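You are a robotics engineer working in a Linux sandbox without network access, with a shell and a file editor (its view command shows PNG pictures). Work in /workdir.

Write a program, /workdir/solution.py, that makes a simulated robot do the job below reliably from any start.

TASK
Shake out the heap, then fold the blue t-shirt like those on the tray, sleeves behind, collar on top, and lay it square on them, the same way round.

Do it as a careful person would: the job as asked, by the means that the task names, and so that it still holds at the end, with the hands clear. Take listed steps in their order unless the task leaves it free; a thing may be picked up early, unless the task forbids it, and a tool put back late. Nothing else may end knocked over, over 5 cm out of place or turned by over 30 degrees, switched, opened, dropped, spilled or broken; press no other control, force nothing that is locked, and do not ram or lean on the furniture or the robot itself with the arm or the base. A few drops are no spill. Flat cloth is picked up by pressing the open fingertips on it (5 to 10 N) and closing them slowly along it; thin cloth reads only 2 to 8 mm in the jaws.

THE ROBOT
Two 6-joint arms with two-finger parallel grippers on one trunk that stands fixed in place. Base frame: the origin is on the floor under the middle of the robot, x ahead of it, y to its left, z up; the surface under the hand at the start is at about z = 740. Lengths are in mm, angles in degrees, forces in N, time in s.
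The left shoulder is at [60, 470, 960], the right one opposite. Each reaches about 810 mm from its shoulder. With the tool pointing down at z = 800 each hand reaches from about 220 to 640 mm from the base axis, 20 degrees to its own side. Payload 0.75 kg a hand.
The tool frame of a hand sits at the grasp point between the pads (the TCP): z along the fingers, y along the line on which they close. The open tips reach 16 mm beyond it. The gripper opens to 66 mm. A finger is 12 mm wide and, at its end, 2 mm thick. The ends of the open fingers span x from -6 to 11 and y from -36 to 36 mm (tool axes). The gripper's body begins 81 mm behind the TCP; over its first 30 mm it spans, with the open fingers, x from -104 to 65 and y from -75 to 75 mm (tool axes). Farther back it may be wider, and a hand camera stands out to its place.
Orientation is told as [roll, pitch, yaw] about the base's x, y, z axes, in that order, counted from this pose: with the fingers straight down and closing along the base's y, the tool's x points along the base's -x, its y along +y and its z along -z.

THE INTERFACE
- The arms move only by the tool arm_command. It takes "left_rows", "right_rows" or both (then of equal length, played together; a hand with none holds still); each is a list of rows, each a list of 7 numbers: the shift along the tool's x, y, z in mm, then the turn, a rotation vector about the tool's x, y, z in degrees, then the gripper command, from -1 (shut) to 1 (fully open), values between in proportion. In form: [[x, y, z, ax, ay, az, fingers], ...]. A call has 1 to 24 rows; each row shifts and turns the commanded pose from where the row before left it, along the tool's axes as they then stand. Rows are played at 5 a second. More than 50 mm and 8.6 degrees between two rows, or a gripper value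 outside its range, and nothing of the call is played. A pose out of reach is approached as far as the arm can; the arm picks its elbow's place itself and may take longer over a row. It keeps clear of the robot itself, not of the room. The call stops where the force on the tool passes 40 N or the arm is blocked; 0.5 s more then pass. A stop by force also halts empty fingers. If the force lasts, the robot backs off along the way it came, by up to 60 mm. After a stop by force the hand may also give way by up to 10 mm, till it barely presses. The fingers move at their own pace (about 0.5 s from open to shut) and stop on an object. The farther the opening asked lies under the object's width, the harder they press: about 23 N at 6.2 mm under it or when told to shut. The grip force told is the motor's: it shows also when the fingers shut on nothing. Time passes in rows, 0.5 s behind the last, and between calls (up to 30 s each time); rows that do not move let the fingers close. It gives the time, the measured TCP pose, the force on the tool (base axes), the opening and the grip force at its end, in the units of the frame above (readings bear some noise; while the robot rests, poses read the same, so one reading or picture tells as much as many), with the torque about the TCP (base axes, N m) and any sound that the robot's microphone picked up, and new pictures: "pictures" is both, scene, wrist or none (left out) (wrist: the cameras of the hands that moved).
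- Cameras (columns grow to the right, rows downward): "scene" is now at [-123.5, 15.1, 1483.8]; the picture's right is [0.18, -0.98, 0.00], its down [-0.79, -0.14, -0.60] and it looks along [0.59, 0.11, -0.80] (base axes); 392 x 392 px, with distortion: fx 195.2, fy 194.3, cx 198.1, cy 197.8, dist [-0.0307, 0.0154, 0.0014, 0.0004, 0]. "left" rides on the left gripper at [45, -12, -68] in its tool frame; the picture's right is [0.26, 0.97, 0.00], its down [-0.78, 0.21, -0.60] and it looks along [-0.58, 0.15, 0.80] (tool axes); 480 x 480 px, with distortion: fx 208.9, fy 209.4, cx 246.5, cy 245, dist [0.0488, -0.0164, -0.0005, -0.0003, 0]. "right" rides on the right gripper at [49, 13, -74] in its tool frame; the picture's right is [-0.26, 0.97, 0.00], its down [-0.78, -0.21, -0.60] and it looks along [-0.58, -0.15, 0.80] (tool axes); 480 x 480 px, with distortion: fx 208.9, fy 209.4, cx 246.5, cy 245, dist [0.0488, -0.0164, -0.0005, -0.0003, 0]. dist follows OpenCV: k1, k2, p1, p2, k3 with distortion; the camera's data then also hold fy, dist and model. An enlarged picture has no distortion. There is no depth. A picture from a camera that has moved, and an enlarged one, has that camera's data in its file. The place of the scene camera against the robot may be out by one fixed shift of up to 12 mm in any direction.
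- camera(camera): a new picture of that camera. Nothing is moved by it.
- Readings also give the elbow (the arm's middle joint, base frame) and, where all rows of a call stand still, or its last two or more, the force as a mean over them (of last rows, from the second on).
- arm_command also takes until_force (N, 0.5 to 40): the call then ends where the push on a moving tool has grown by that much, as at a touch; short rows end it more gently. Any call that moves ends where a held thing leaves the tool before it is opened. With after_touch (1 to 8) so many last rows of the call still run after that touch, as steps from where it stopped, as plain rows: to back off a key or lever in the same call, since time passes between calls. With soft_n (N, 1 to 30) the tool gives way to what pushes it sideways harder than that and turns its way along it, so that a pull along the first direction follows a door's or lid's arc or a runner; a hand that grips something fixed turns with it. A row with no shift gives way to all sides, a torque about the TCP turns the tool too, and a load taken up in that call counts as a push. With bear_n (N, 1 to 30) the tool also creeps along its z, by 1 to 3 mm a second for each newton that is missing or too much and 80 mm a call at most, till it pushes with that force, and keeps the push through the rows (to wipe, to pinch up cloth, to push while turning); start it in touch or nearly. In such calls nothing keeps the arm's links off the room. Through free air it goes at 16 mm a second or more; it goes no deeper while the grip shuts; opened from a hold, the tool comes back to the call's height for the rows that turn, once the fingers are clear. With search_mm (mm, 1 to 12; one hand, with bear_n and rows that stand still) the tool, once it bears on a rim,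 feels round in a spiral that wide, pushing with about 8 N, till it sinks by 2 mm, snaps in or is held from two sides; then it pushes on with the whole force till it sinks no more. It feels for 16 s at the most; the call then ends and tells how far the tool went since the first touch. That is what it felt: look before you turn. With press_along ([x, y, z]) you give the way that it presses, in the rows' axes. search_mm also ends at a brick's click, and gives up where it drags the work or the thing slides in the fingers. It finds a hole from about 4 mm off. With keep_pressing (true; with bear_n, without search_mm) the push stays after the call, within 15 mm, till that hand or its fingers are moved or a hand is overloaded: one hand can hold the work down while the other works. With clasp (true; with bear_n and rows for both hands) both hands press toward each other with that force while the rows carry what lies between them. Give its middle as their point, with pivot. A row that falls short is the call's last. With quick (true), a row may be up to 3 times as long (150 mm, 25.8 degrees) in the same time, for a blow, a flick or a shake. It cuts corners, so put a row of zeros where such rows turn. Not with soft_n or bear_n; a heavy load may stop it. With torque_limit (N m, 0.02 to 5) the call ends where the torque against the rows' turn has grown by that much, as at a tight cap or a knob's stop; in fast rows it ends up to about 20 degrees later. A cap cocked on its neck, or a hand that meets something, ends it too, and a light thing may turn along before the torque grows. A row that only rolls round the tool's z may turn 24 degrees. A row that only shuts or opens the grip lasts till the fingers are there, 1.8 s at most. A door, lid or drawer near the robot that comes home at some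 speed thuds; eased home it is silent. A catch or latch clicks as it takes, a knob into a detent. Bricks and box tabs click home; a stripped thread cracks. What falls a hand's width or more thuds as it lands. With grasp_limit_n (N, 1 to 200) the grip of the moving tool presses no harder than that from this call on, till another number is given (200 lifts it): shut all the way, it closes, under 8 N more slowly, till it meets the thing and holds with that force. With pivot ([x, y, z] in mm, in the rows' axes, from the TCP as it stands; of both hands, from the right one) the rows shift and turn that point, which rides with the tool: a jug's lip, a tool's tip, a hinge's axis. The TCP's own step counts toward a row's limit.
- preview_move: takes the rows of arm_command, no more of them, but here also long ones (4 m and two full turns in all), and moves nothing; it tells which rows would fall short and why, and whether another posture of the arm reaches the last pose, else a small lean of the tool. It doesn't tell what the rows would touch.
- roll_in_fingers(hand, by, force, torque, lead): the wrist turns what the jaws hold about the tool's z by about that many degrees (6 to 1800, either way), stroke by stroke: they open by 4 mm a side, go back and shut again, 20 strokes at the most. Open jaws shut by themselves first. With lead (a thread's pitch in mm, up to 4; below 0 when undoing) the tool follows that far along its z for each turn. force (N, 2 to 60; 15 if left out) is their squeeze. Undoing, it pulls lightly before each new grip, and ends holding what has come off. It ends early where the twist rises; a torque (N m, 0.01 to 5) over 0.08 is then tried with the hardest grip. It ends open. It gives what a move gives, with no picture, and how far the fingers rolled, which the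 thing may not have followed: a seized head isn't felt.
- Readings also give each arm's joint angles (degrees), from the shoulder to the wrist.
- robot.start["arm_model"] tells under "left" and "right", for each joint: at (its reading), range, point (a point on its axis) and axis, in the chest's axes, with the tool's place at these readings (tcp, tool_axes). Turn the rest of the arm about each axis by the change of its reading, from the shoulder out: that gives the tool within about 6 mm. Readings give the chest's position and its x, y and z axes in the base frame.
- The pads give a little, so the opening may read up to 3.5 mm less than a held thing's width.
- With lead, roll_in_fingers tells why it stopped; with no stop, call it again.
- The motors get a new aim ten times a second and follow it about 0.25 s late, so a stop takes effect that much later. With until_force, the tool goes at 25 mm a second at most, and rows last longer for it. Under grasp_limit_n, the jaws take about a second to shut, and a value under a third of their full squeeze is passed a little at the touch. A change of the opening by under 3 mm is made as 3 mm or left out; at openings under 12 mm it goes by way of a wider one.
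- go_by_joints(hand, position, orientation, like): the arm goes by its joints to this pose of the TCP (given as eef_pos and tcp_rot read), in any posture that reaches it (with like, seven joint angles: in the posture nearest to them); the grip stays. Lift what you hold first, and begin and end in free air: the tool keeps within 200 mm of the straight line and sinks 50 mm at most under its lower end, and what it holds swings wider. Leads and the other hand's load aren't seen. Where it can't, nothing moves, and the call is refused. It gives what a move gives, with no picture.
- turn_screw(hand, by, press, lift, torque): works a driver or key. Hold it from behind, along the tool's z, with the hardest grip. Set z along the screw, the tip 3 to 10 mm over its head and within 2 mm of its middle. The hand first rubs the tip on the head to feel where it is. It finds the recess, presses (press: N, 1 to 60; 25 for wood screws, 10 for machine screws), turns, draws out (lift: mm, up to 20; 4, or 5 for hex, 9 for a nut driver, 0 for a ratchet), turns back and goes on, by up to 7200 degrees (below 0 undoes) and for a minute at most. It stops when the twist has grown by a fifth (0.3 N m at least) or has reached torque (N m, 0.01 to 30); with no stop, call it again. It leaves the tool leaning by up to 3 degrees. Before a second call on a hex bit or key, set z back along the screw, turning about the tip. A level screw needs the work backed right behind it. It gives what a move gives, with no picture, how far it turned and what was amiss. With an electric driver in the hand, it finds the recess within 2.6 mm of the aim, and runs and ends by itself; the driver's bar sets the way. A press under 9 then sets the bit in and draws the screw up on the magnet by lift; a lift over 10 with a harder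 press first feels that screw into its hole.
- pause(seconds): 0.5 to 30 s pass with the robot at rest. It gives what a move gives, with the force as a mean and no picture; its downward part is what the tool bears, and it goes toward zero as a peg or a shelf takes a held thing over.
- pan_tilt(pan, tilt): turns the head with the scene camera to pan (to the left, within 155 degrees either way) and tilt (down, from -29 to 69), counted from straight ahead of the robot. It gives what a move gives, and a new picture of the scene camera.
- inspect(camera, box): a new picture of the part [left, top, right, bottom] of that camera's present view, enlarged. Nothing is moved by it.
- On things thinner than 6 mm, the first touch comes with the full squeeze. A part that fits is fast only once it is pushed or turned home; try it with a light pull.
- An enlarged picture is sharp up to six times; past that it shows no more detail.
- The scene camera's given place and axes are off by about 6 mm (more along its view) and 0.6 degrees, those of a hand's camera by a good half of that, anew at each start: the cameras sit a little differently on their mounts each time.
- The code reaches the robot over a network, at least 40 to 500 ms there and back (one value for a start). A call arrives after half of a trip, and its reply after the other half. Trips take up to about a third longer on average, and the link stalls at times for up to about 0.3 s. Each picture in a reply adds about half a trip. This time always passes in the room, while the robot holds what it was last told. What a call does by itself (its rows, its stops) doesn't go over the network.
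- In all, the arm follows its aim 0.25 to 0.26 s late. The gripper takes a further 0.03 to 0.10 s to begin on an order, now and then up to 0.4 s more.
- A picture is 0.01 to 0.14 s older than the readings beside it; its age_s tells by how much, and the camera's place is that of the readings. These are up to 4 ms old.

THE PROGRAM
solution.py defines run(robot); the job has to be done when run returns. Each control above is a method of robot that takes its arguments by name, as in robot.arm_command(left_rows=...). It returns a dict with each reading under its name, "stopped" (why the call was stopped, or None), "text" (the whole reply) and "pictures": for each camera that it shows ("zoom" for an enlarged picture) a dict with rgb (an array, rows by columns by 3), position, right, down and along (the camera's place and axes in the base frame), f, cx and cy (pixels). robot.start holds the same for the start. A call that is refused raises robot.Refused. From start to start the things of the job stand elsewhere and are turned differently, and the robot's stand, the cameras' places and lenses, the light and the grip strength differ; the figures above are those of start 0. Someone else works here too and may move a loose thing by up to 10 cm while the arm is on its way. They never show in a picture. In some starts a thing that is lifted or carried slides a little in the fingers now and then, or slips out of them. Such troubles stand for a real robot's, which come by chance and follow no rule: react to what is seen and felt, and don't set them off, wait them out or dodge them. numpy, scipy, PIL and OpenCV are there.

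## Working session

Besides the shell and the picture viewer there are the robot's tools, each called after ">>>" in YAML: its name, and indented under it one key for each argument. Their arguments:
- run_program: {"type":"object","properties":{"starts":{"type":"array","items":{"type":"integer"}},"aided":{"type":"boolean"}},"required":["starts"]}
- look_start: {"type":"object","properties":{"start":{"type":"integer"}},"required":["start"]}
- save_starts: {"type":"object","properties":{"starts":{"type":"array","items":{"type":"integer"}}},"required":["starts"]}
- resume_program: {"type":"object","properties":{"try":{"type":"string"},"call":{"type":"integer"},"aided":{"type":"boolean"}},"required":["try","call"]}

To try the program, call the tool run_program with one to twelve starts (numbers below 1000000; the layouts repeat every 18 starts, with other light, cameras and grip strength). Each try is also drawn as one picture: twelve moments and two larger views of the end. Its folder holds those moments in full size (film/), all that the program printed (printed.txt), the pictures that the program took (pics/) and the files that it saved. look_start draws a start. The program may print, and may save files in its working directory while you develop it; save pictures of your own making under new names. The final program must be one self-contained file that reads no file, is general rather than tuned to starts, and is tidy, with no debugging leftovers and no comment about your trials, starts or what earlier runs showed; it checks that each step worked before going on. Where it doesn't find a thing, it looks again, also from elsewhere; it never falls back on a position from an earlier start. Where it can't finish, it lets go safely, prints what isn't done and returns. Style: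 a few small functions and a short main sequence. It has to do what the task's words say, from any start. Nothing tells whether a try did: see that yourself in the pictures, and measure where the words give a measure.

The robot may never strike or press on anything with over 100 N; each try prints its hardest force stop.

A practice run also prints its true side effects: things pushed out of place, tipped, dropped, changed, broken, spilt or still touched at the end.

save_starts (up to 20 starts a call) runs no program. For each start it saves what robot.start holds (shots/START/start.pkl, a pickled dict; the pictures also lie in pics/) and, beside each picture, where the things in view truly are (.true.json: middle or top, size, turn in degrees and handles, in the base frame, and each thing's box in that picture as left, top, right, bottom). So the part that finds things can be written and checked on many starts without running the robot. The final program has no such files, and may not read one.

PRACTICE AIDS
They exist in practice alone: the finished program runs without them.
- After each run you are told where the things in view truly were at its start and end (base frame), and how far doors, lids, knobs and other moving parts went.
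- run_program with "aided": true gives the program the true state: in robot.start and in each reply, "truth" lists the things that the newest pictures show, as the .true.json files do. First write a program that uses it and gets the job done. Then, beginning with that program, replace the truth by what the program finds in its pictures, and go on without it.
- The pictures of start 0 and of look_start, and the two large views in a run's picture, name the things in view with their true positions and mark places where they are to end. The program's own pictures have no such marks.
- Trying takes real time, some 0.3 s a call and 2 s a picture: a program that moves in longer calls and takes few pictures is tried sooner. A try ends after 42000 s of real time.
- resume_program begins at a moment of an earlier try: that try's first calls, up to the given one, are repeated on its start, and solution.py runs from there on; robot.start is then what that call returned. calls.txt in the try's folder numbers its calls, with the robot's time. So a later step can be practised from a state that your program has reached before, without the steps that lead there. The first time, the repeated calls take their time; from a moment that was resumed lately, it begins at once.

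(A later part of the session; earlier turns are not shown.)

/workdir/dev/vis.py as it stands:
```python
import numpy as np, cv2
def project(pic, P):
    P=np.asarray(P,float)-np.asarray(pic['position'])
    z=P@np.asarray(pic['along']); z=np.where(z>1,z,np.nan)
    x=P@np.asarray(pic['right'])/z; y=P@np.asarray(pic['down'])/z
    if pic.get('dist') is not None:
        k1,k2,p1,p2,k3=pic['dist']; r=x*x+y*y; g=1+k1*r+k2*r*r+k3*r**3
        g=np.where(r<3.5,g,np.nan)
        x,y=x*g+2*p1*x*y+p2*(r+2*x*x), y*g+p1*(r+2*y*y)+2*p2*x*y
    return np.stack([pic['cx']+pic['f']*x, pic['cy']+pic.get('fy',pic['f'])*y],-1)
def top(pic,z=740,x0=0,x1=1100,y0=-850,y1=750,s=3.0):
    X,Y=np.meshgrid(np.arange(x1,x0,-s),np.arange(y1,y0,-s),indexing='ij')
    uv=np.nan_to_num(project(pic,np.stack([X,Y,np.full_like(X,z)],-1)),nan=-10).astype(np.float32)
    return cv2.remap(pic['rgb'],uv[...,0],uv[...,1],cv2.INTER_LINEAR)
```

View /workdir/tmp/a.png

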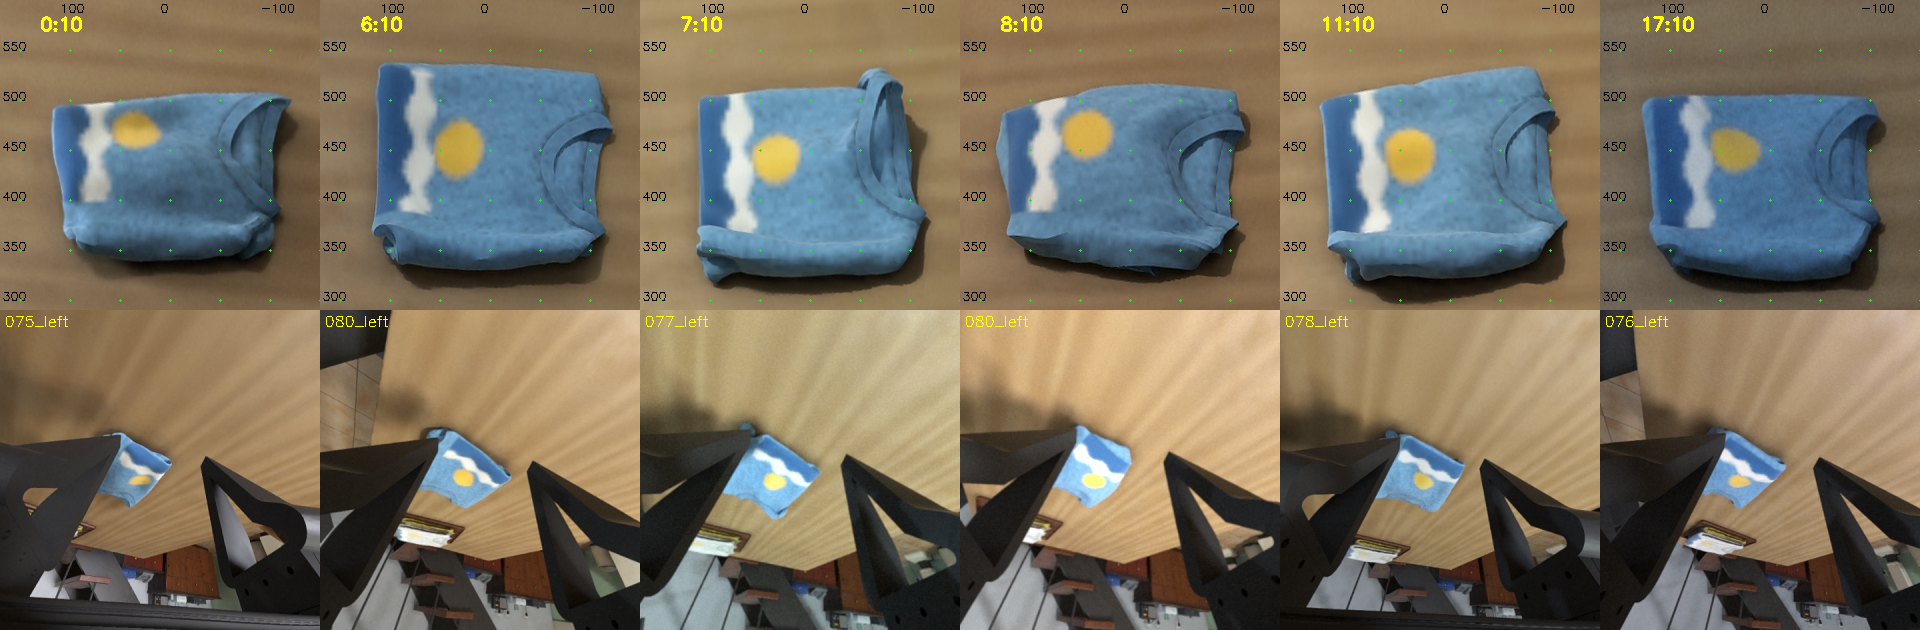

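```bash
cd /workdir && cat dev/base.py
```

```text
"""Shake out the blue t-shirt, fold it like those on the tray and lay it on them."""
import itertools

import cv2
import numpy as np
from scipy import ndimage, optimize
from scipy.spatial.transform import Rotation

HANDS = ("left", "right")
SIDE = {"left": 1, "right": -1}
TABLE = 740.0
FINGERTIP = 16.0                    # from the TCP to the ends of the fingers
WRIST = 216.0                       # from the wrist joint to the ends of the fingers
UPPER_ARM, FOREARM = 306.0, 300.0
DECK_X, DECK_Z = 182.0, 860.0       # front edge and top of the plate that the arms stand on
FINGERS_DOWN = np.diag([-1.0, 1.0, -1.0])
# Balls that enclose a gripper: x, y, z from the fingertips in tool axes, and radius.
GRIPPER = np.array([[0, 48, -112, 32], [0, -48, -112, 32], [0, 0, -115, 40], [-100, 0, -130, 40],
                    [47, 0, -87, 22], [0, 0, -170, 40], [0, 0, -220, 45], [0, 0, -45, 35]], float)
MAP_CORNER, MAP_CELL, MAP_SHAPE = np.array([150.0, -760.0]), 2.0, (420, 680)


class Setback(Exception):
    """A step did not work out."""


def vec(*values):
    return np.array(values, float)


def unit(v):
    return v / (np.linalg.norm(v, axis=-1, keepdims=True) + 1e-9)


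def heading(v):
    return np.degrees(np.arctan2(v[1], v[0]))


def toward(angle):
    return vec(np.cos(np.radians(angle)), np.sin(np.radians(angle)))


def wrap(angle, period=360):
    return (angle + period / 2) % period - period / 2


def above(xy, height):
    return vec(xy[0], xy[1], TABLE + height)


# ---------------------------------------------------------------- arm geometry

def shoulder(hand):
    return vec(60, 470 * SIDE[hand], 960)


def bearing(hand, point):
    return heading(point[:2] - shoulder(hand)[:2])


def tool(yaw, lean=0.0):
    """Fingers down and closing across yaw, their tips swung toward yaw by lean."""
    return Rotation.from_euler("ZY", [yaw, -lean], degrees=True).as_matrix() @ FINGERS_DOWN


def strain(hand, tip, fingers):
    """How far beyond its comfortable range the arm would be (below 0: within it), and the wrist's bend."""
    wrist = tip - WRIST * fingers - shoulder(hand)
    span = np.linalg.norm(wrist, axis=-1)
    rise = np.arcsin(wrist[..., 2] / span)
    spread = np.arccos(np.minimum(span / (UPPER_ARM + FOREARM), 1))
    out, up, forearm = np.sum(unit(wrist[..., :2]) * fingers[..., :2], -1), fingers[..., 2], rise - spread
    bend = np.degrees(np.arctan2(out * np.sin(forearm) - up * np.cos(forearm), out * np.cos(forearm) + up * np.sin(forearm)))
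    return np.max([span - 582, 3 * (13 - np.degrees(rise + spread)), bend - 116, 2 * (20 - bend)], 0), bend


def eased(hand, tip, axes):
    """The tool's axes, with the fingers swung away from the shoulder as far as it takes to reach tip."""
    hinge = vec(*toward(bearing(hand, tip) - 90), 0)
    options = Rotation.from_rotvec(np.outer(np.arange(0, 90, 0.5), hinge), degrees=True).as_matrix() @ axes
    return options[np.argmin(np.maximum(strain(hand, tip, options[:, :, 2])[0], 0))]


def balls(tip, axes):
    return tip + GRIPPER[:, :3] @ axes.T


def stances(hand, tip, closing):
    """Ways (cost, yaw, lean) to set both fingertips down at tip, best closing along that heading."""
    out, straight = [], bearing(hand, tip)
    for swing, lean in itertools.product(range(-110, 111, 10), range(-20, 66, 5)):
        axes = tool(straight + swing, lean)
        excess, bend = strain(hand, tip, axes[:, 2])
        if excess > 0 or (swing and bend < 25):
            continue
        centres = balls(tip, axes)
        off_deck = np.hypot(np.maximum(centres[:, 0] - DECK_X, 0), np.maximum(centres[:, 2] - DECK_Z - 60, 0))
        if np.all(off_deck > GRIPPER[:, 3] + 4):
            askew = 0 if closing is None else wrap(straight + swing + 90 - closing, 180)
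            out.append((askew ** 2 + 0.3 * (lean - 5) ** 2 + 0.05 * swing ** 2, straight + swing, lean))
    return sorted(out)


def choose_stances(spots):
    """A (yaw, lean) for each hand at its (tip, closing), such that the grippers keep apart."""
    options = {hand: stances(hand, *spot) for hand, spot in spots.items()}
    if not all(options.values()):
        raise Setback("the cloth lies out of reach")
    if len(options) == 1:
        return {hand: ways[0][1:] for hand, ways in options.items()}
    a, b = (np.array([balls(spots[hand][0], tool(*way[1:])) for way in options[hand]]) for hand in HANDS)
    gaps = np.linalg.norm(a[:, None, :, None] - b[None, :, None], axis=-1) - GRIPPER[:, 3, None] - GRIPPER[:, 3]
    cost = np.add.outer(*([way[0] for way in options[hand]] for hand in HANDS))
    cost[gaps.min((2, 3)) < 22] = np.inf
    if np.isinf(cost.min()):
        raise Setback("the hands would be in each other's way")
    return {hand: options[hand][i][1:] for hand, i in zip(HANDS, np.unravel_index(cost.argmin(), cost.shape))}


# ---------------------------------------------------------------- the robot

class Rig:
    """Moves the fingertips to places as the scene camera sees them."""

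    def __init__(self, robot):
        self.robot, self.reply = robot, robot.start
        self.bias = {hand: np.zeros(3) for hand in HANDS}
        self.aim = {hand: self.measured(hand) for hand in HANDS}
        self.jaws = {hand: 66.0 if self.opening(hand) > 30 else 0.0 for hand in HANDS}
        self.stance = {}
        self.camera_shift = np.zeros(3)
        self.head = self.wood = None

    def measured(self, hand):
        axes = Rotation.from_euler("xyz", self.reply[hand + "_tcp_rot"], degrees=True).as_matrix() @ FINGERS_DOWN
        return self.reply[hand + "_eef_pos"] + FINGERTIP * axes[:, 2] + self.bias[hand], axes

    def opening(self, hand):
        return self.reply[hand + "_opening"]

    def tip(self, hand):
        return self.aim[hand][0]

    def play(self, paths, **options):
        """Send one row for each (tip, axes, jaws) in the hands' paths."""
        for first in range(0, len(next(iter(paths.values()))), 24):
            rows = {}
            for hand, path in paths.items():
                rows[hand + "_rows"] = []
                for tip, axes, jaws in path[first:first + 24]:
                    last_tip, last = self.aim[hand]
                    shift = last.T @ (tip - last_tip - FINGERTIP * (axes[:, 2] - last[:, 2]))
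                    turn = Rotation.from_matrix(last.T @ axes).as_rotvec(degrees=True)
                    rows[hand + "_rows"].append([*shift.tolist(), *turn.tolist(), float(jaws) / 33 - 1])
                    self.aim[hand], self.jaws[hand] = (tip, axes), jaws
            self.reply = self.robot.arm_command(**rows, **options)
            missed = max(np.linalg.norm(self.measured(hand)[0] - self.tip(hand)) for hand in paths)
            failed = self.reply["stopped"] or ("out of reach" in self.reply["text"] and missed > 35 and "out of reach")
            if failed or "bear_n" in options:
                self.aim.update({hand: self.measured(hand) for hand in paths})
            if failed:
                raise Setback(f"a move was cut short ({failed})")

    def line(self, hand, start, goal, rows):
        turn = Rotation.from_matrix(start[1].T @ eased(hand, *goal[:2])).as_rotvec()
        path = []
        for share in np.arange(1, rows + 1) / rows:
            tip = start[0] + share * (goal[0] - start[0])
            axes = eased(hand, tip, start[1] @ Rotation.from_rotvec(share * turn).as_matrix())
            path.append((tip, axes, goal[2] if len(goal) > 2 else start[2]))
        return path

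    def move(self, *waypoints, speed=220, rest=0, **options):
        """Go through waypoints, each a dict of hand: (tip, axes) or (tip, axes, jaws), at speed mm/s."""
        paths = {hand: [(*self.aim[hand], self.jaws[hand])] for hand in waypoints[0]}
        most = 3 if options.get("quick") else 1
        for waypoint in waypoints:
            way = max(np.linalg.norm(goal[0] - paths[hand][-1][0]) for hand, goal in waypoint.items())
            for rows in range(max(1, int(np.ceil(way * 5 / speed))), 80):
                legs = {hand: self.line(hand, paths[hand][-1], goal, rows) for hand, goal in waypoint.items()}
                if all(row_size(a, b) < most for hand, leg in legs.items() for a, b in zip(paths[hand][-1:] + leg, leg)):
                    break
            for hand, leg in legs.items():
                paths[hand] += leg
        self.play({hand: path[1:] + path[-1:] * rest for hand, path in paths.items()}, **options)

    def set_jaws(self, hands, widths, **options):
        self.play({hand: [(*self.aim[hand], width) for width in widths] for hand in hands}, **options)

    def zoom(self, centre, radius):
        """An enlarged scene picture of what lies within radius of centre."""
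        half = self.head["f"] * radius / ((centre - self.head["position"]) @ self.head["along"])
        middle = np.clip(project(self.head, centre + self.camera_shift), half, len(self.head["rgb"]) - 1 - half)
        box = [int(round(v)) for v in (*(middle - half), *(middle + half))]
        picture = dict(self.robot.inspect(camera="scene", box=box)["pictures"]["zoom"])
        picture["position"] = picture["position"] - self.camera_shift
        return picture


def row_size(a, b):
    """The step from pose a to pose b, as a share of what one row may hold."""
    shift = np.linalg.norm(b[0] - a[0] - FINGERTIP * (b[1][:, 2] - a[1][:, 2]))
    turn = np.degrees(np.arccos(np.clip((np.trace(a[1].T @ b[1]) - 1) / 2, -1, 1)))
    return max(shift / 49.5, turn / 8.5)


# ---------------------------------------------------------------- pictures

def project(picture, points):
    rays = points - picture["position"]
    flat = np.stack([rays @ picture["right"], rays @ picture["down"]], -1) / (rays @ picture["along"])[..., None]
    return vec(picture["cx"], picture["cy"]) + picture["f"] * flat


def unproject(picture, pixels, level, axis=2):
    """Where the pixels' rays meet the plane on which that coordinate equals level."""
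    flat = (pixels - vec(picture["cx"], picture["cy"])) / picture["f"]
    rays = picture["along"] + flat[..., :1] * picture["right"] + flat[..., 1:] * picture["down"]
    return picture["position"] + rays * (level - picture["position"][axis]) / rays[..., axis, None]


def tones(picture, wood):
    """Log red, green and blue of each pixel against the table's, which takes out the light's colour."""
    return np.moveaxis(np.log((cv2.GaussianBlur(picture["rgb"].astype(np.float32), (0, 0), 0.8) + 4) / (wood + 4)), 2, 0)


def blue_cloth(picture, wood):
    red, _, blue = tones(picture, wood)
    sure = ndimage.binary_opening((blue - red > 0.8) & (blue > -0.9), iterations=1)
    return ndimage.binary_dilation(sure, iterations=2) & (blue - red > 0.58)


def largest(mask):
    labels, count = ndimage.label(mask)
    if not count:
        return mask
    return ndimage.binary_fill_holes(labels == 1 + np.argmax(np.bincount(labels.ravel())[1:]))


def from_above(picture, mask, height):
    """A mask of the picture, laid out on the table's map at that height."""
    cells = np.moveaxis(np.indices(MAP_SHAPE), 0, -1) * MAP_CELL + MAP_CORNER
    pixels = project(picture, np.dstack([cells, np.full(MAP_SHAPE, TABLE + height)])).astype(np.float32)
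    return cv2.remap(mask.astype(np.float32), pixels[..., 0], pixels[..., 1], cv2.INTER_LINEAR) > 0.5


class Frame:
    """Flat coordinates: s along a heading from an origin, t to the left of it."""

    def __init__(self, x, y, angle):
        self.origin, self.angle = vec(x, y), angle
        self.axes = np.array([toward(angle), toward(angle + 90)])

    def at(self, s, t):
        return self.origin + vec(s, t) @ self.axes

    def place(self, points):
        return self.origin + points @ self.axes

    def local(self, points):
        return (points - self.origin) @ self.axes.T


class Patch:
    """A region of the table's map."""

    def __init__(self, mask):
        self.cells = np.argwhere(mask) * MAP_CELL + MAP_CORNER
        self.area = len(self.cells) * MAP_CELL ** 2
        self.centre = self.cells.mean(0)
        rim = max(cv2.findContours(mask.astype(np.uint8), cv2.RETR_EXTERNAL, cv2.CHAIN_APPROX_NONE)[0], key=len)
        self.rim = rim[:, 0, ::-1] * MAP_CELL + MAP_CORNER
        inner, outer = (cv2.distanceTransform(m.astype(np.uint8), cv2.DIST_L2, 5) for m in (mask, ~mask))
        self.depths = (inner - outer) * MAP_CELL

    def depth(self, points):
        """How far inside the region the points lie; below 0 outside."""
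        return ndimage.map_coordinates(self.depths, ((np.atleast_2d(points) - MAP_CORNER) / MAP_CELL).T, order=1, mode="nearest")

    def inside(self, point, radius):
        """The middle of what lies within radius of a point of the rim."""
        return self.cells[np.linalg.norm(self.cells - point, axis=1) < radius].mean(0)

    def corners(self):
        """The rim's outward corners, each with the share of its surroundings that the region covers."""
        before, after = unit(np.roll(self.rim, 9, 0) - self.rim), unit(np.roll(self.rim, -9, 0) - self.rim)
        sharp = np.degrees(np.arccos(np.clip(-np.sum(before * after, 1), -1, 1)))
        sharp[self.depth(self.rim + 8 * unit(before + after)) < 0] = 0
        sharp = ndimage.gaussian_filter1d(sharp, 1, mode="wrap")
        peaks = (sharp == ndimage.maximum_filter1d(sharp, 21, mode="wrap")) & (sharp > 25)
        return [(point, np.sum(np.linalg.norm(self.cells - point, axis=1) < 35) * MAP_CELL ** 2 / (np.pi * 35 ** 2))
                for point in self.rim[peaks]]


def edge_points(*corners):
    """Points every 10 mm along a line through corners (s, t), and their mirror images."""
    legs = [np.linspace(a, b, int(np.linalg.norm(np.subtract(a, b)) / 10) + 1) for a, b in zip(corners, corners[1:])]
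    return np.vstack(legs + [leg * (1, -1) for leg in legs])


LENGTH, HALF_WIDTH = 445.0, 165.0
HEM = edge_points((0, 5), (0, HALF_WIDTH - 15))
SIDES = edge_points((15, HALF_WIDTH), (170, HALF_WIDTH))
SHOULDERS = edge_points((LENGTH - 50, 130), (LENGTH - 18, 70), (LENGTH - 3, 52), (LENGTH - 14, 30), (LENGTH - 16, 5))


def match(patch, frame, points, slack=10):
    return float(np.mean(np.exp(-(patch.depth(frame.place(points)) / slack) ** 2)))


def find_hem(patch):
    """The frame at the middle of the hem, s toward the collar, that best explains the outline."""
    hull = cv2.approxPolyDP(cv2.convexHull(patch.rim.astype(np.float32)), 12, True)[:, 0].astype(float)
    core = edge_points((30, 130), (160, 130), (160, 0), (30, 0), (30, 130))

    def score(pose, slack):
        frame = Frame(*pose)
        edges = match(patch, frame, HEM, slack) + match(patch, frame, SIDES, slack)
        return edges + 0.5 * match(patch, frame, SHOULDERS, 2 * slack) + np.mean(np.minimum(patch.depth(frame.place(core)), 0)) / 10

    def refine(pose, slack):
        start = np.vstack([pose, pose + np.diag([slack, slack, slack / 4])])
        return optimize.minimize(lambda p: -score(p, slack), pose, method="Nelder-Mead",
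                                 options={"initial_simplex": start, "xatol": 0.5, "fatol": 0.005}).x

    poses = []
    for a, b in zip(hull, np.roll(hull, 1, 0)):
        angle = heading(b - a) + 90
        angle += 180 * (toward(angle) @ (patch.centre - a) < 0)
        poses.append(refine(refine(vec(*(a + b) / 2, angle), 30), 12))
    return Frame(*max(poses, key=lambda pose: score(pose, 12)))


# ---------------------------------------------------------------- basic steps

def park(rig, hands=HANDS):
    rig.move({hand: (vec(330, 480 * SIDE[hand], 1000), tool(0), 66) for hand in hands}, speed=400, quick=True)


def calibrate(rig):
    """Aim the head, learn the table's colour, and see where the camera puts each hand's fingertips."""
    rig.head = rig.robot.pan_tilt(pan=-8, tilt=50)["pictures"]["scene"]
    spots = np.array([above(xy, 0) for xy in itertools.product(range(300, 700, 20), range(-250, 350, 20))])
    columns, rows = np.round(project(rig.head, spots)).astype(int).T
    rig.wood = np.median(rig.head["rgb"][rows, columns], 0)
    rig.move({hand: (vec(470, 135 * SIDE[hand], 925), tool(12 * SIDE[hand]), 0) for hand in HANDS}, rest=2)
    offsets = {}
    for hand in HANDS:
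        tip, axes = rig.measured(hand)
        picture = rig.zoom(tip, 90)
        dark = largest(tones(picture, rig.wood).max(0) < -0.55)
        seen = unproject(picture, np.argwhere(dark)[:, ::-1], tip[2]) - tip
        seen = seen[np.linalg.norm(seen, axis=1) < 45]
        along = seen[:, :2] @ unit(tip[:2] - picture["position"][:2])
        offsets[hand] = seen[along < along.min() + 2].mean(0)
    rig.camera_shift = np.mean(list(offsets.values()), 0)
    for hand in HANDS:
        rig.bias[hand] = offsets[hand] - rig.camera_shift
        rig.aim[hand] = (rig.tip(hand) + rig.bias[hand], rig.aim[hand][1])


def look(rig, height=4):
    picture = rig.zoom(vec(480, 20, TABLE), 370)
    return Patch(largest(from_above(picture, blue_cloth(picture, rig.wood), height)))


def pinch(rig, spots, jaws=46, level=0):
    """Press the open fingertips on the cloth at each hand's (place, closing heading) and shut them."""
    chosen = choose_stances({hand: (above(xy, level), closing) for hand, (xy, closing) in spots.items()})
    rig.stance.update(chosen)

    def poses(height):
        return {hand: (above(spots[hand][0], level + height), tool(*way), jaws) for hand, way in chosen.items()}

    rig.move(poses(130), speed=400, quick=True)
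    rig.move(poses(40), poses(8), speed=160)
    rig.set_jaws(spots, [jaws] * 3, bear_n=6)
    rig.set_jaws(spots, [jaws * 0.65, 14, 0], bear_n=6)


def let_go(rig, hands=HANDS, jaws=30):
    rig.set_jaws(hands, [jaws])
    rig.move({hand: (rig.tip(hand) - 45 * rig.aim[hand][1][:, 2], rig.aim[hand][1]) for hand in hands},
             {hand: (rig.tip(hand) - 70 * rig.aim[hand][1][:, 2] + vec(0, 0, 60), rig.aim[hand][1]) for hand in hands})
    park(rig, hands)


class Hold:
    """Cloth held in both hands."""

    def __init__(self, rig, y=20):
        line = (rig.tip("left") - rig.tip("right"))[:2]
        self.rig, self.y = rig, y
        self.gap, self.angle = np.linalg.norm(line), heading(line)
        self.middle = (rig.tip("left") + rig.tip("right"))[:2] / 2
        self.stance = {hand: (yaw - self.angle, lean) for hand, (yaw, lean) in rig.stance.items()}

    def poses(self, middle, height, angle=90):
        return {hand: (above(middle + SIDE[hand] * self.gap / 2 * toward(angle), height), tool(yaw + angle, lean))
                for hand, (yaw, lean) in self.stance.items()}

    def at(self, x, height):
        return self.poses(vec(x, self.y), height)

    def shake(self, x, height):
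        self.rig.move(*[self.at(x + dx, height + dz) for dx, dz in [(35, -45), (-35, 25)] * 3 + [(0, 0)]], speed=700, quick=True, rest=2)

    def lay(self, far, near, drop):
        """Lower the cloth, which hangs by drop, at x = far, and draw it out toward the robot."""
        self.rig.move(self.at(far, drop + 60), speed=300, quick=True)
        self.rig.move(self.at(far, drop), self.at(max(far - drop, near + 20), 25), self.at(near, 10), speed=200)
```

```bash
cd /workdir && cat dev/dbg.py dev/e7.py dev/e6.py dev/go.sh dev/fake.py dev/grid.py dev/topg.py; ls dev runs
```

```text
import pickle, time
def log(*a):
    with open("log.txt", "a") as f: print(*a, file=f)
class Spy:
    def __init__(s, robot): s.r = robot; s.start = robot.start; s.Refused = robot.Refused; s.truth = {}; s.n = 0; s.z = 0; s.t = 0; s.keep(robot.start)
    def keep(s, r):
        for t in r.get("truth") or []: s.truth[t["name"]] = t
    def __getattr__(s, name):
        def call(**kw):
            r = getattr(s.r, name)(**kw); s.n += 1; s.keep(r); s.t = r.get("time_s", s.t)
            if name == "inspect":
                t = s.truth.get("blue t-shirt")
                log(f"#{s.n} t={s.t} zoom{s.z}", *(["own", np.round(t["own_corners"]).astype(int).tolist(), "neck", t["neck"], "open", t["lies_open"], "top", t["top_z"]] if t else [])); s.z += 1
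            if name == "arm_command":
                if r["stopped"] or "out of reach" in r["text"]: log(f"#{s.n} !!", r["stopped"], [l for l in r["text"].split("\n") if "out of reach" in l])
                log(f"  .{s.n} t={s.t}", "bear" if "bear_n" in kw else "", *[f"{h[0]} {r[h+'_eef_pos']} {r[h+'_tcp_rot']} F{r[h+'_wrist_force']} o={r[h+'_opening']}" for h in HANDS if h + "_rows" in kw])
            return r
        return call
def save(rig): log("STATE", repr(dict(shift=rig.camera_shift.tolist(), bias={h: rig.bias[h].tolist() for h in HANDS}, wood=rig.wood.tolist())))
def restore(robot, st):
    rig = Rig(robot); rig.head = robot.camera(camera="scene")["pictures"]["scene"]
    rig.camera_shift = vec(*st["shift"]); rig.wood = vec(*st["wood"]); rig.bias = {h: vec(*st["bias"][h]) for h in HANDS}
    rig.aim = {h: (vec(330, 480 * SIDE[h], 1000), tool(0)) for h in HANDS}
    return rig
LAYOUTS = [[459.0, 52.0], [443.0, -81.0], [443.0, -104.0], [464.0, 125.0], [392.0, 70.0], [372.0, 30.0], [496.0, 59.0], [368.0, 77.0], [412.0, 107.0], [386.0, -59.0], [455.0, 83.0], [424.0, -12.0], [325.0, -31.0], [383.0, 5.0], [406.0, 88.0], [492.0, 83.0], [446.0, 97.0], [518.0, 25.0]]
def layout(rig): return int(np.argmin(np.linalg.norm(np.array(LAYOUTS) - rig.robot.truth["blue t-shirt"]["centre"][:2], axis=1)))
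def open_heap(rig):
    patch = look(rig)
    pairs = itertools.combinations(patch.corners(), 2)
    best = max(pairs, key=lambda p: np.linalg.norm(p[0][0] - p[1][0]) + 0.6 * abs(p[0][0][1] - p[1][0][1]) - 400 * (max(p[0][1], 0.32) + max(p[1][1], 0.32)))
    pts = [patch.inside(p, 28) for p, _ in best]
    pts.sort(key=lambda p: -p[1]); log("heap", np.round(pts).tolist())
    pinch(rig, {h: (p, bearing(h, p) + 90) for h, p in zip(HANDS, pts)}, jaws=50)
    hold = Hold(rig); hold.stance = {"left": (-160, 0), "right": (-20, 0)}
    first = {h: (rig.tip(h) + vec(0, 0, 120), rig.aim[h][1]) for h in HANDS}
    hold.gap = 340
    rig.move(first, hold.at(520, 420))
    while hold.gap < 620:
        hold.gap += 35
        rig.move(hold.at(520, 420))
        got = np.linalg.norm(rig.measured("left")[0] - rig.measured("right")[0])
        if hold.gap - got > 16: break
    log("stretch", hold.gap, round(got)); hold.gap = got - 15
    hold.shake(520, 420)
    hold.lay(650, 320, 300); let_go(rig)
def report(patch, f): log("hem", np.round(f.origin), round(f.angle), [round(match(patch, f, P), 2) for P in (HEM, SIDES, SHOULDERS)], patch.area)
def by_hem(rig):
    patch = look(rig); f = find_hem(patch); report(patch, f)
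    pts = []
    for s in (1, -1):
        c = patch.rim[np.argmin(np.linalg.norm(patch.rim - f.at(-15, s * (HALF_WIDTH + 15)), axis=1))]
        pts.append(c + vec(15, -s * 18) @ f.axes)
    pts.sort(key=lambda p: -p[1])
    pinch(rig, {h: (p, f.angle + 90 - 25 * SIDE[h]) for h, p in zip(HANDS, pts)}, jaws=40)
    hold = Hold(rig, 10); log("gap", hold.gap); hold.gap = min(hold.gap, 285); hold.stance = {"left": (-115, 15), "right": (-65, 15)}
    rig.move(hold.at(500, 200), hold.at(480, 520)); hold.shake(480, 520)
    rig.move(hold.at(725, 490), speed=300, quick=True, rest=2)
    rig.move(*[hold.at(*p) for p in ((735, 430), (715, 370), (660, 300), (360, 28), (279, 10))], speed=200)
    let_go(rig)
def near_edge(patch):
    y = patch.centre[1]; ys = np.arange(y - 110, y + 110, 10); xs = [patch.cells[np.abs(patch.cells[:, 1] - y) < 3, 0].min() for y in ys]
    vx, vy, x, y = cv2.fitLine(np.float32(np.c_[xs, ys]), cv2.DIST_HUBER, 0, .01, .01)[:, 0]
    return Frame(x, y, heading(vec(vx, vy) * np.sign(vy)) - 90)
def half(rig):
    patch = look(rig); f = find_hem(patch); report(patch, f); L = f.local(patch.cells)
    s = L[np.abs(L[:, 1]) < 80, 0].max() - 230; t = L[np.abs(L[:, 0] - s + 25) < 8, 1]
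    pinch(rig, {"left": (f.at(s, t.max() - 18), f.angle), "right": (f.at(s, t.min() + 18), f.angle)}, jaws=40)
    hold = Hold(rig, 15); log("gap", hold.gap, hold.stance); hold.gap += 8
    rig.move(hold.at(hold.middle[0] + 30, 120), hold.at(560, 290), rest=2); rig.zoom(vec(560, 20, 900), 280)
    hold.lay(600, 300, 225); let_go(rig)
def sides(rig):
    patch = look(rig, 8); f = near_edge(patch); L = f.local(patch.cells)
    t = L[np.abs(L[:, 0] - 15) < 5, 1]; mid = (t.max() + t.min()) / 2; line = mid - 98; top = L[np.abs(L[:, 1] - mid) < 80, 0].max(); log("half", top, np.ptp(t), f.angle)
    c = f.angle + 90
    pinch(rig, {"left": (f.at(20, line), c), "right": (f.at(top - 50, line), c)}, jaws=(40, 60)[K % 2])
    hold = Hold(rig); hold.angle %= 360; log("gap", hold.gap, hold.angle, rig.stance); hold.gap += 8
    hold.stance["left"] = (hold.stance["left"][0], 32); first = hold.poses(hold.middle + vec(35, 30), 130, hold.angle)
    rig.move(first, hold.poses(vec(430, 20), 330, 150), hold.at(450, 400), rest=2); rig.zoom(vec(450, 20, 960), 250)
    x0 = 350; S = (350, 380)[K // 2 % 2]
    rig.move(hold.at(x0 + S - 360, 385), hold.at(x0 + S - 350, 350), hold.at(x0 + S - 170, 170), speed=130); rig.zoom(vec(450, 20, 800), 220)
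    rig.move(hold.at(x0 + 120, 150), hold.at(x0 + 55, 95), hold.at(x0 + 22, 45), hold.at(x0 + 10, 20), speed=110); rig.zoom(vec(450, 20, 760), 220)
    let_go(rig); rig.zoom(vec(450, 20, 760), 200)
    rig.move({"left": (vec(400, 200, 900), tool(-70, 10))}, pictures="wrist")
def run(robot):
    global K
    t0 = time.time(); rig = Rig(Spy(robot)); K = layout(rig); log("K", K)
    try:
        calibrate(rig); save(rig); park(rig)
        for step in (open_heap, by_hem, half, sides):
            log("STEP", step.__name__, "after call", rig.robot.n); step(rig)
    except Setback as e: log("SETBACK", e)
    log("real", time.time() - t0)
def tray(rig):
    rig.zoom(vec(450, -300, 750), 350); t = rig.robot.truth["linen tray"]; w = rig.robot.truth["folded white t-shirt"]
    log("tray", t["centre"], t["yaw"], t["tilt"], w["centre"], w["yaw"]); return Frame(*t["centre"][:2], t["yaw"] + 90)
def run(robot):
    global K
    t0 = time.time(); rig = Rig(Spy(robot)); K = layout(rig); log("K", K)
    try:
        calibrate(rig); save(rig); park(rig)
        g = tray(rig); end = K % 2
        def pose(f, z):
            R = tool(f.angle - (90 if end else 0), 0) @ Rotation.from_euler("x", 16, degrees=True).as_matrix()
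            return above(f.at(133, 0) if end else f.at(0, 111), z), R
        log("axis", pose(g, 0)[1][:, 2])
        rig.move({"right": (*pose(g, 150), 24)}, {"right": (*pose(g, 70), 24)})
        rig.move({"right": pose(g, 12)}, speed=100)
        rig.set_jaws(["right"], [24] * 5, bear_n=4, pictures="wrist")
        rig.set_jaws(["right"], [0], pictures="wrist"); z = rig.tip("right")[2] - TABLE + 1; tray(rig)
        a = vec(*g.origin, g.angle)
        for b in (vec(500, -250, 0), vec(620, -200, -60), a):
            rig.move(*[{"right": pose(Frame(*p), z)} for p in np.linspace(a, b, 7)[1:]], speed=90, pictures="wrist"); log("goal", b); tray(rig); a = b
        let_go(rig, ["right"], 16); tray(rig)
    except Setback as e: log("SETBACK", e)
    log("real", time.time() - t0)
#!/bin/bash
cd /workdir; cat dev/base.py dev/dbg.py "$@" > solution.py; python3 -c "import solution"; date
"""dry run: replays an earlier run's zooms (by look order) to catch crashes"""
import sys; sys.path.insert(0,'/workdir'); sys.path.insert(0,'/workdir/dev')
import os; os.chdir('/workdir/tmp'); open('log.txt','w')
import solution as S, numpy as np, pickle, json
from tops import zoom, load
from scipy.spatial.transform import Rotation as Ro
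run,st=sys.argv[1:3]; looks=[int(i) for i in sys.argv[3].split(',')]
def joints(h,p,A):
    w=p-200*A[:,2]-S.shoulder(h); span=np.linalg.norm(w); az=S.heading(w); rise=np.degrees(np.arcsin(w[2]/span)); sp=np.degrees(np.arccos(min(1,span/606)))
    F=Ro.from_euler('ZY',[az,-(rise-sp)],degrees=True).as_matrix(); M=F.T@A@S.tool(0,90).T
    a=Ro.from_matrix(M).as_euler('XYX',degrees=True)
    return np.array([az,78.8-rise-sp,2*sp+11.2,*a]),span
class R:
    class Refused(Exception): pass
    def __init__(s):
        s.start=pickle.load(open(f'/workdir/shots/{int(st)%18}/start.pkl','rb')); s.t=0
        s.start['truth']=json.load(open(f'/workdir/shots/5/pics/000_scene.true.json'))['things']
        s.p={h:np.array(s.start[h+'_eef_pos']) for h in S.HANDS}; s.R={h:Ro.from_euler('xyz',s.start[h+'_tcp_rot'],degrees=True).as_matrix()@S.FINGERS_DOWN for h in S.HANDS}; s.o={h:66 for h in S.HANDS}; s.z=0; s.J={}
    def rep(s):
        d=dict(stopped=None,text='',time_s=round(s.t,1),pictures={})
        for h in S.HANDS: d.update({h+'_eef_pos':s.p[h].round().tolist(),h+'_tcp_rot':Ro.from_matrix(s.R[h]@S.FINGERS_DOWN).as_euler('xyz',degrees=True).round(2).tolist(),h+'_opening':s.o[h],h+'_wrist_force':[0,0,0]})
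        return d
    def arm_command(s,quick=False,**kw):
        n=len(kw.get('left_rows') or kw['right_rows']); s.t+=n*.2+.7; assert n<=24
        for i in range(n):
            for h in S.HANDS:
                if h+'_rows' in kw:
                    r=np.array(kw[h+'_rows'][i]); m=3 if quick else 1
                    assert np.linalg.norm(r[:3])<=50*m and np.linalg.norm(r[3:6])<=8.6*m and abs(r[6])<=1,r
                    s.p[h]=s.p[h]+s.R[h]@r[:3]; s.R[h]=s.R[h]@Ro.from_rotvec(r[3:6],degrees=True).as_matrix(); s.o[h]=max(3,33*(r[6]+1))
                    J,span=joints(h,s.p[h],s.R[h]); last=s.J.get(h,J); s.J[h]=J
                    if span>599 or J[1]>68 or J[4]<10 or J[4]>122 or abs(J[3])>80 or abs(J[5])>168 or np.abs(J-last).max()>(40 if quick else 20): S.log('JOINT',h,s.p[h].round(),round(span),J.round(),np.abs(J-last).max().round())
            a,b=(S.balls(s.p[h]+16*s.R[h][:,2],s.R[h]) for h in S.HANDS)
            g=(np.linalg.norm(a[:,None]-b[None],axis=-1)-S.GRIPPER[:,3,None]-S.GRIPPER[:,3]).min()
            if g<12: S.log('CLOSE',round(g),s.p['left'].round(),s.p['right'].round())
            for c in (a,b):
                d=(np.hypot(np.maximum(c[:,0]-S.DECK_X,0),np.maximum(c[:,2]-S.DECK_Z,0))-S.GRIPPER[:,3]).min()
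                if d<0: S.log('DECK',round(d),c[-1].round())
        return s.rep()
    def pan_tilt(s,**k): return dict(s.rep(),pictures={'scene':load(f'/workdir/runs/{run}_start{st}/pics/001_scene.png')})
    def inspect(s,camera,box):
        import inspect as I
        if s.z<2: i=s.z
        elif any(f.function=='look' for f in I.stack()): i=looks.pop(0)
        else: i=0
        s.z+=1; return dict(s.rep(),pictures={'zoom':zoom(run,st,i)})
if len(sys.argv)>4: S.layout=lambda rig:int(sys.argv[4])
fa=S.from_above
def crop(p,m,h):
    m=fa(p,m,h)
    if h==8: m[int((515-150)/2):]=False; m[:int((285-150)/2)]=False
    return m
S.from_above=crop
S.run(R())
print(''.join(l[:200] for l in open('log.txt') if not l.startswith(('  .','#'))))
import sys,cv2,numpy as np,glob,os
# grid.py run size starts idx  -> rows = starts, cols = zoom pictures by index
run,size=sys.argv[1],int(sys.argv[2]); starts=sys.argv[3].split(','); idx=[int(i) for i in sys.argv[4].split(',')]
per=int(sys.argv[5]) if len(sys.argv)>5 else 1
rows=[]
for s in starts:
    fs=sorted(glob.glob(f'runs/{run}_start{s}/pics/*zoom.png')); row=[]
    for i in idx:
        im=cv2.resize(cv2.imread(fs[i]),(size,size),interpolation=cv2.INTER_AREA) if -len(fs)<=i<len(fs) else np.zeros((size,size,3),np.uint8)
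        cv2.putText(im,f'{s}:{i}',(4,16),0,0.5,(0,255,255),1); row.append(im)
    rows.append(np.hstack(row))
while len(rows)%per: rows.append(rows[0]*0)
cv2.imwrite('tmp/a.png',np.vstack([np.hstack(rows[i:i+per]) for i in range(0,len(rows),per)]))
import sys; sys.path.insert(0,'/workdir/dev')
from tops import *
# topg.py run starts idxs x0 x1 y0 y1 mmpp [z] -> rows = idx, cols = starts
run=sys.argv[1]; x0,x1,y0,y1=map(int,sys.argv[4:8]); s=float(sys.argv[8]); z=float(sys.argv[9]) if len(sys.argv)>9 else 746
rows=[]
for i in sys.argv[3].split(','):
    row=[]
    for st in sys.argv[2].split(','):
        try:
            p=zoom(run,st,int(i)); m=re.search(r"STATE (.*)",open(f'/workdir/runs/{run}_start{st}/log.txt').read())
            if m: p['position']=p['position']-np.array(eval(m.group(1))['shift'])
            im=top(p,z,x0,x1,y0,y1,s)[:,:,::-1].copy(); o=im.copy()
            for x in range(x0//50*50,x1,50):
                cv2.putText(im,str(x),(2,int((x1-x)/s)),0,0.4,(0,0,0),1)
                for y in range(y0//50*50,y1,50):
                    cv2.circle(im,(int((y1-y)/s),int((x1-x)/s)),1,(0,255,0),-1)
                    if y%100==0: cv2.putText(im,str(y),(int((y1-y)/s)-10,12),0,0.4,(0,0,0),1)
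        except IndexError: im=np.zeros((len(np.arange(x0,x1,s)),len(np.arange(y0,y1,s)),3),np.uint8)
        im=cv2.resize(im,(int((y1-y0)/s),int((x1-x0)/s)))
        cv2.putText(im,f'{st}:{i}',(40,30),0,0.6,(0,255,255),2); row.append(im)
    rows.append(row)
if len(rows)==1 and len(rows[0])>4:
    r=rows[0]; n=4
    while len(r)%n: r.append(r[0]*0)
    rows=[r[i:i+n] for i in range(0,len(r),n)]
cv2.imwrite('/workdir/tmp/a.png',np.vstack([np.hstack(r) for r in rows]))
dev:
ana_cal.py
base.py
c1.py
dbg.py
e1.py
e2.py
e3.py
e4.py
e5.py
e6.py
e7.py
fake.py
go.sh
grid.py
heapv.py
lib.py
sheet.py
t_heap.py
t_hem.py
topg.py
tops.py
vis.py

runs:
003_start4
004_start4
005_start0
005_start4
005_start5
005_start7
006_start1
006_start14
006_start2
006_start8
007_start0
007_start1
007_start11
007_start14
007_start16
007_start2
007_start3
007_start4
007_start5
007_start6
007_start8
007_start9
008_start0
008_start4
008_start5
008_start8
009_start10
009_start13
009_start14
009_start3
009_start4
009_start5
009_start6
009_start9
010_start10
010_start13
010_start14
010_start3
010_start4
010_start5
010_start6
010_start9
011_start4
011_start5
012_start10
012_start3
012_start4
012_start7
013_start0
013_start1
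013_start11
013_start17
013_start2
013_start6
013_start7
013_start8
```

View /workdir/start0/pics/000_scene.png

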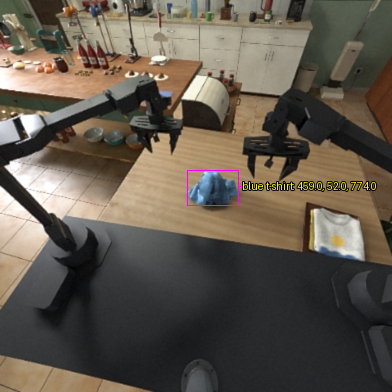

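```bash
cd /workdir && python3 dev/grid.py 013 250 6,11,7,0 2,3,4,5,6,7,8,9,10 && cat dev/tops.py && ls runs/013_start6 runs/013_start6/pics && cat runs/013_start6/log.txt | cut -c1-260 | grep -v '^  \.'
```

```text
import sys,json,glob,re; sys.path.insert(0,'/workdir/dev')
from vis import *
def load(f):
    p={k:(np.array(v) if isinstance(v,list) else v) for k,v in json.load(open(f[:-4]+'.json')).items()}
    p['rgb']=cv2.imread(f)[:,:,::-1].copy(); return p
def zoom(run,s,i): return load(sorted(glob.glob(f'/workdir/runs/{run}_start{s}/pics/*zoom.png'))[i])
def gridded(p,x0=200,x1=760,y0=-320,y1=320,s=0.8,z=744):
    im=top(p,z,x0,x1,y0,y1,s)[:,:,::-1].copy(); o=im.copy()
    for x in range(x0//50*50,x1,50): cv2.line(o,(0,int((x1-x)/s)),(5000,int((x1-x)/s)),(0,255,0),1); cv2.putText(o,str(x),(2,int((x1-x)/s)),0,0.45,(0,0,0),1)
    for y in range(y0//50*50,y1,50): cv2.line(o,(int((y1-y)/s),0),(int((y1-y)/s),5000),(0,255,0),1); cv2.putText(o,str(y),(int((y1-y)/s),12),0,0.45,(0,0,0),1)
    return cv2.addWeighted(im,0.6,o,0.4,0)
if __name__=='__main__':
    cv2.imwrite('/workdir/tmp/a.png',np.hstack([gridded(zoom(*a.split(':')[:2],int(a.split(':')[2]))) for a in sys.argv[1:]]))
runs/013_start6:
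calls.txt
film
film.png
log.txt
pics
printed.txt
solution.py

runs/013_start6/pics:
000_left.json
000_left.png
000_right.json
000_right.png
000_scene.json
000_scene.png
001_scene.json
001_scene.png
003_zoom.json
003_zoom.png
004_zoom.json
004_zoom.png
006_zoom.json
006_zoom.png
028_zoom.json
028_zoom.png
044_zoom.json
044_zoom.png
053_zoom.json
053_zoom.png
060_zoom.json
060_zoom.png
069_zoom.json
069_zoom.png
072_zoom.json
072_zoom.png
074_zoom.json
074_zoom.png
079_zoom.json
079_zoom.png
080_left.json
080_left.png
K 6
#3 t=3.1 zoom0 own [[418, 42, 741], [487, 62, 741], [555, -33, 741], [433, 128, 741]] neck [586.0, 47.0, 748.0] open 0.2 top 858.0
#4 t=3.1 zoom1 own [[418, 42, 741], [487, 62, 741], [555, -33, 741], [433, 128, 741]] neck [586.0, 47.0, 748.0] open 0.2 top 858.0
STATE {'shift': [7.8121105819634185, -1.0093286367153302, 0.0], 'bias': {'left': [-0.8363398772884469, 5.748882266595795, 0.0], 'right': [0.8363398772884469, -5.748882266595795, 0.0]}, 'wood': [158.0, 138.0, 107.0]}
STEP open_heap after call 5
#6 t=5.2 zoom2 own [[418, 42, 741], [487, 62, 741], [555, -33, 741], [433, 128, 741]] neck [586.0, 47.0, 748.0] open 0.2 top 858.0
heap [[426.0, 143.0], [569.0, -30.0]]
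stretch 515 495
STEP by_hem after call 22
#23 t=32.0 zoom3 own [[600, 164, 747], [582, -128, 742], [326, -222, 747], [321, 236, 750]] neck [404.0, 9.0, 746.0] open 0.7 top 768.0
hem [605.  13.] 178 [0.91, 0.97, 0.0] 107860.0
gap 272.8899290762432
STEP half after call 34
#35 t=61.4 zoom4 own [[287, 146, 768], [301, -136, 764], [585, -230, 750], [559, 213, 746]] neck [657.0, -13.0, 744.0] open 0.87 top 776.0
hem [272.  -4.] 360 [0.95, 0.93, 0.01] 139236.0
gap 302.44190461805397 {'left': (np.float64(-181.20654915915247), 5), 'right': (np.float64(-1.4189796198406839), 5)}
#41 t=75.9 zoom5 own [[501, 161, 828], [516, -115, 820], [584, -197, 896], [531, 202, 898]] neck [555.0, 6.0, 812.0] open 0.15 top 1027.0
STEP sides after call 46
#47 t=85.1 zoom6 own [[472, 171, 742], [477, -114, 751], [381, -191, 741], [404, 219, 756]] neck [497.0, 0.0, 748.0] open 0.53 top 765.0
half 231.47426656255226 330.02058253652586 0.4246576709351899
gap 155.4020056995956 183.09413666164602 {'left': (np.float64(-6.4746057765104865), 15), 'right': (np.float64(3.7753272739418833), -5)}
#53 t=101.8 zoom7 own [[438, -55, 860], [446, -71, 1059], [415, 22, 988], [479, 21, 816]] neck [471.0, -94.0, 1041.0] open 0.11 top 1147.0
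#55 t=105.9 zoom8 own [[450, -82, 748], [542, -74, 843], [511, 11, 765], [440, -16, 751]] neck [576.0, -101.0, 829.0] open 0.19 top 915.0
#57 t=109.5 zoom9 own [[437, -82, 741], [405, -78, 742], [464, 4, 757], [431, -18, 749]] neck [430.0, -108.0, 744.0] open 0.27 top 782.0
#61 t=114.1 zoom10 own [[437, -82, 741], [407, -78, 742], [464, 4, 756], [431, -18, 749]] neck [432.0, -108.0, 745.0] open 0.28 top 780.0
real 876.9813804626465
```

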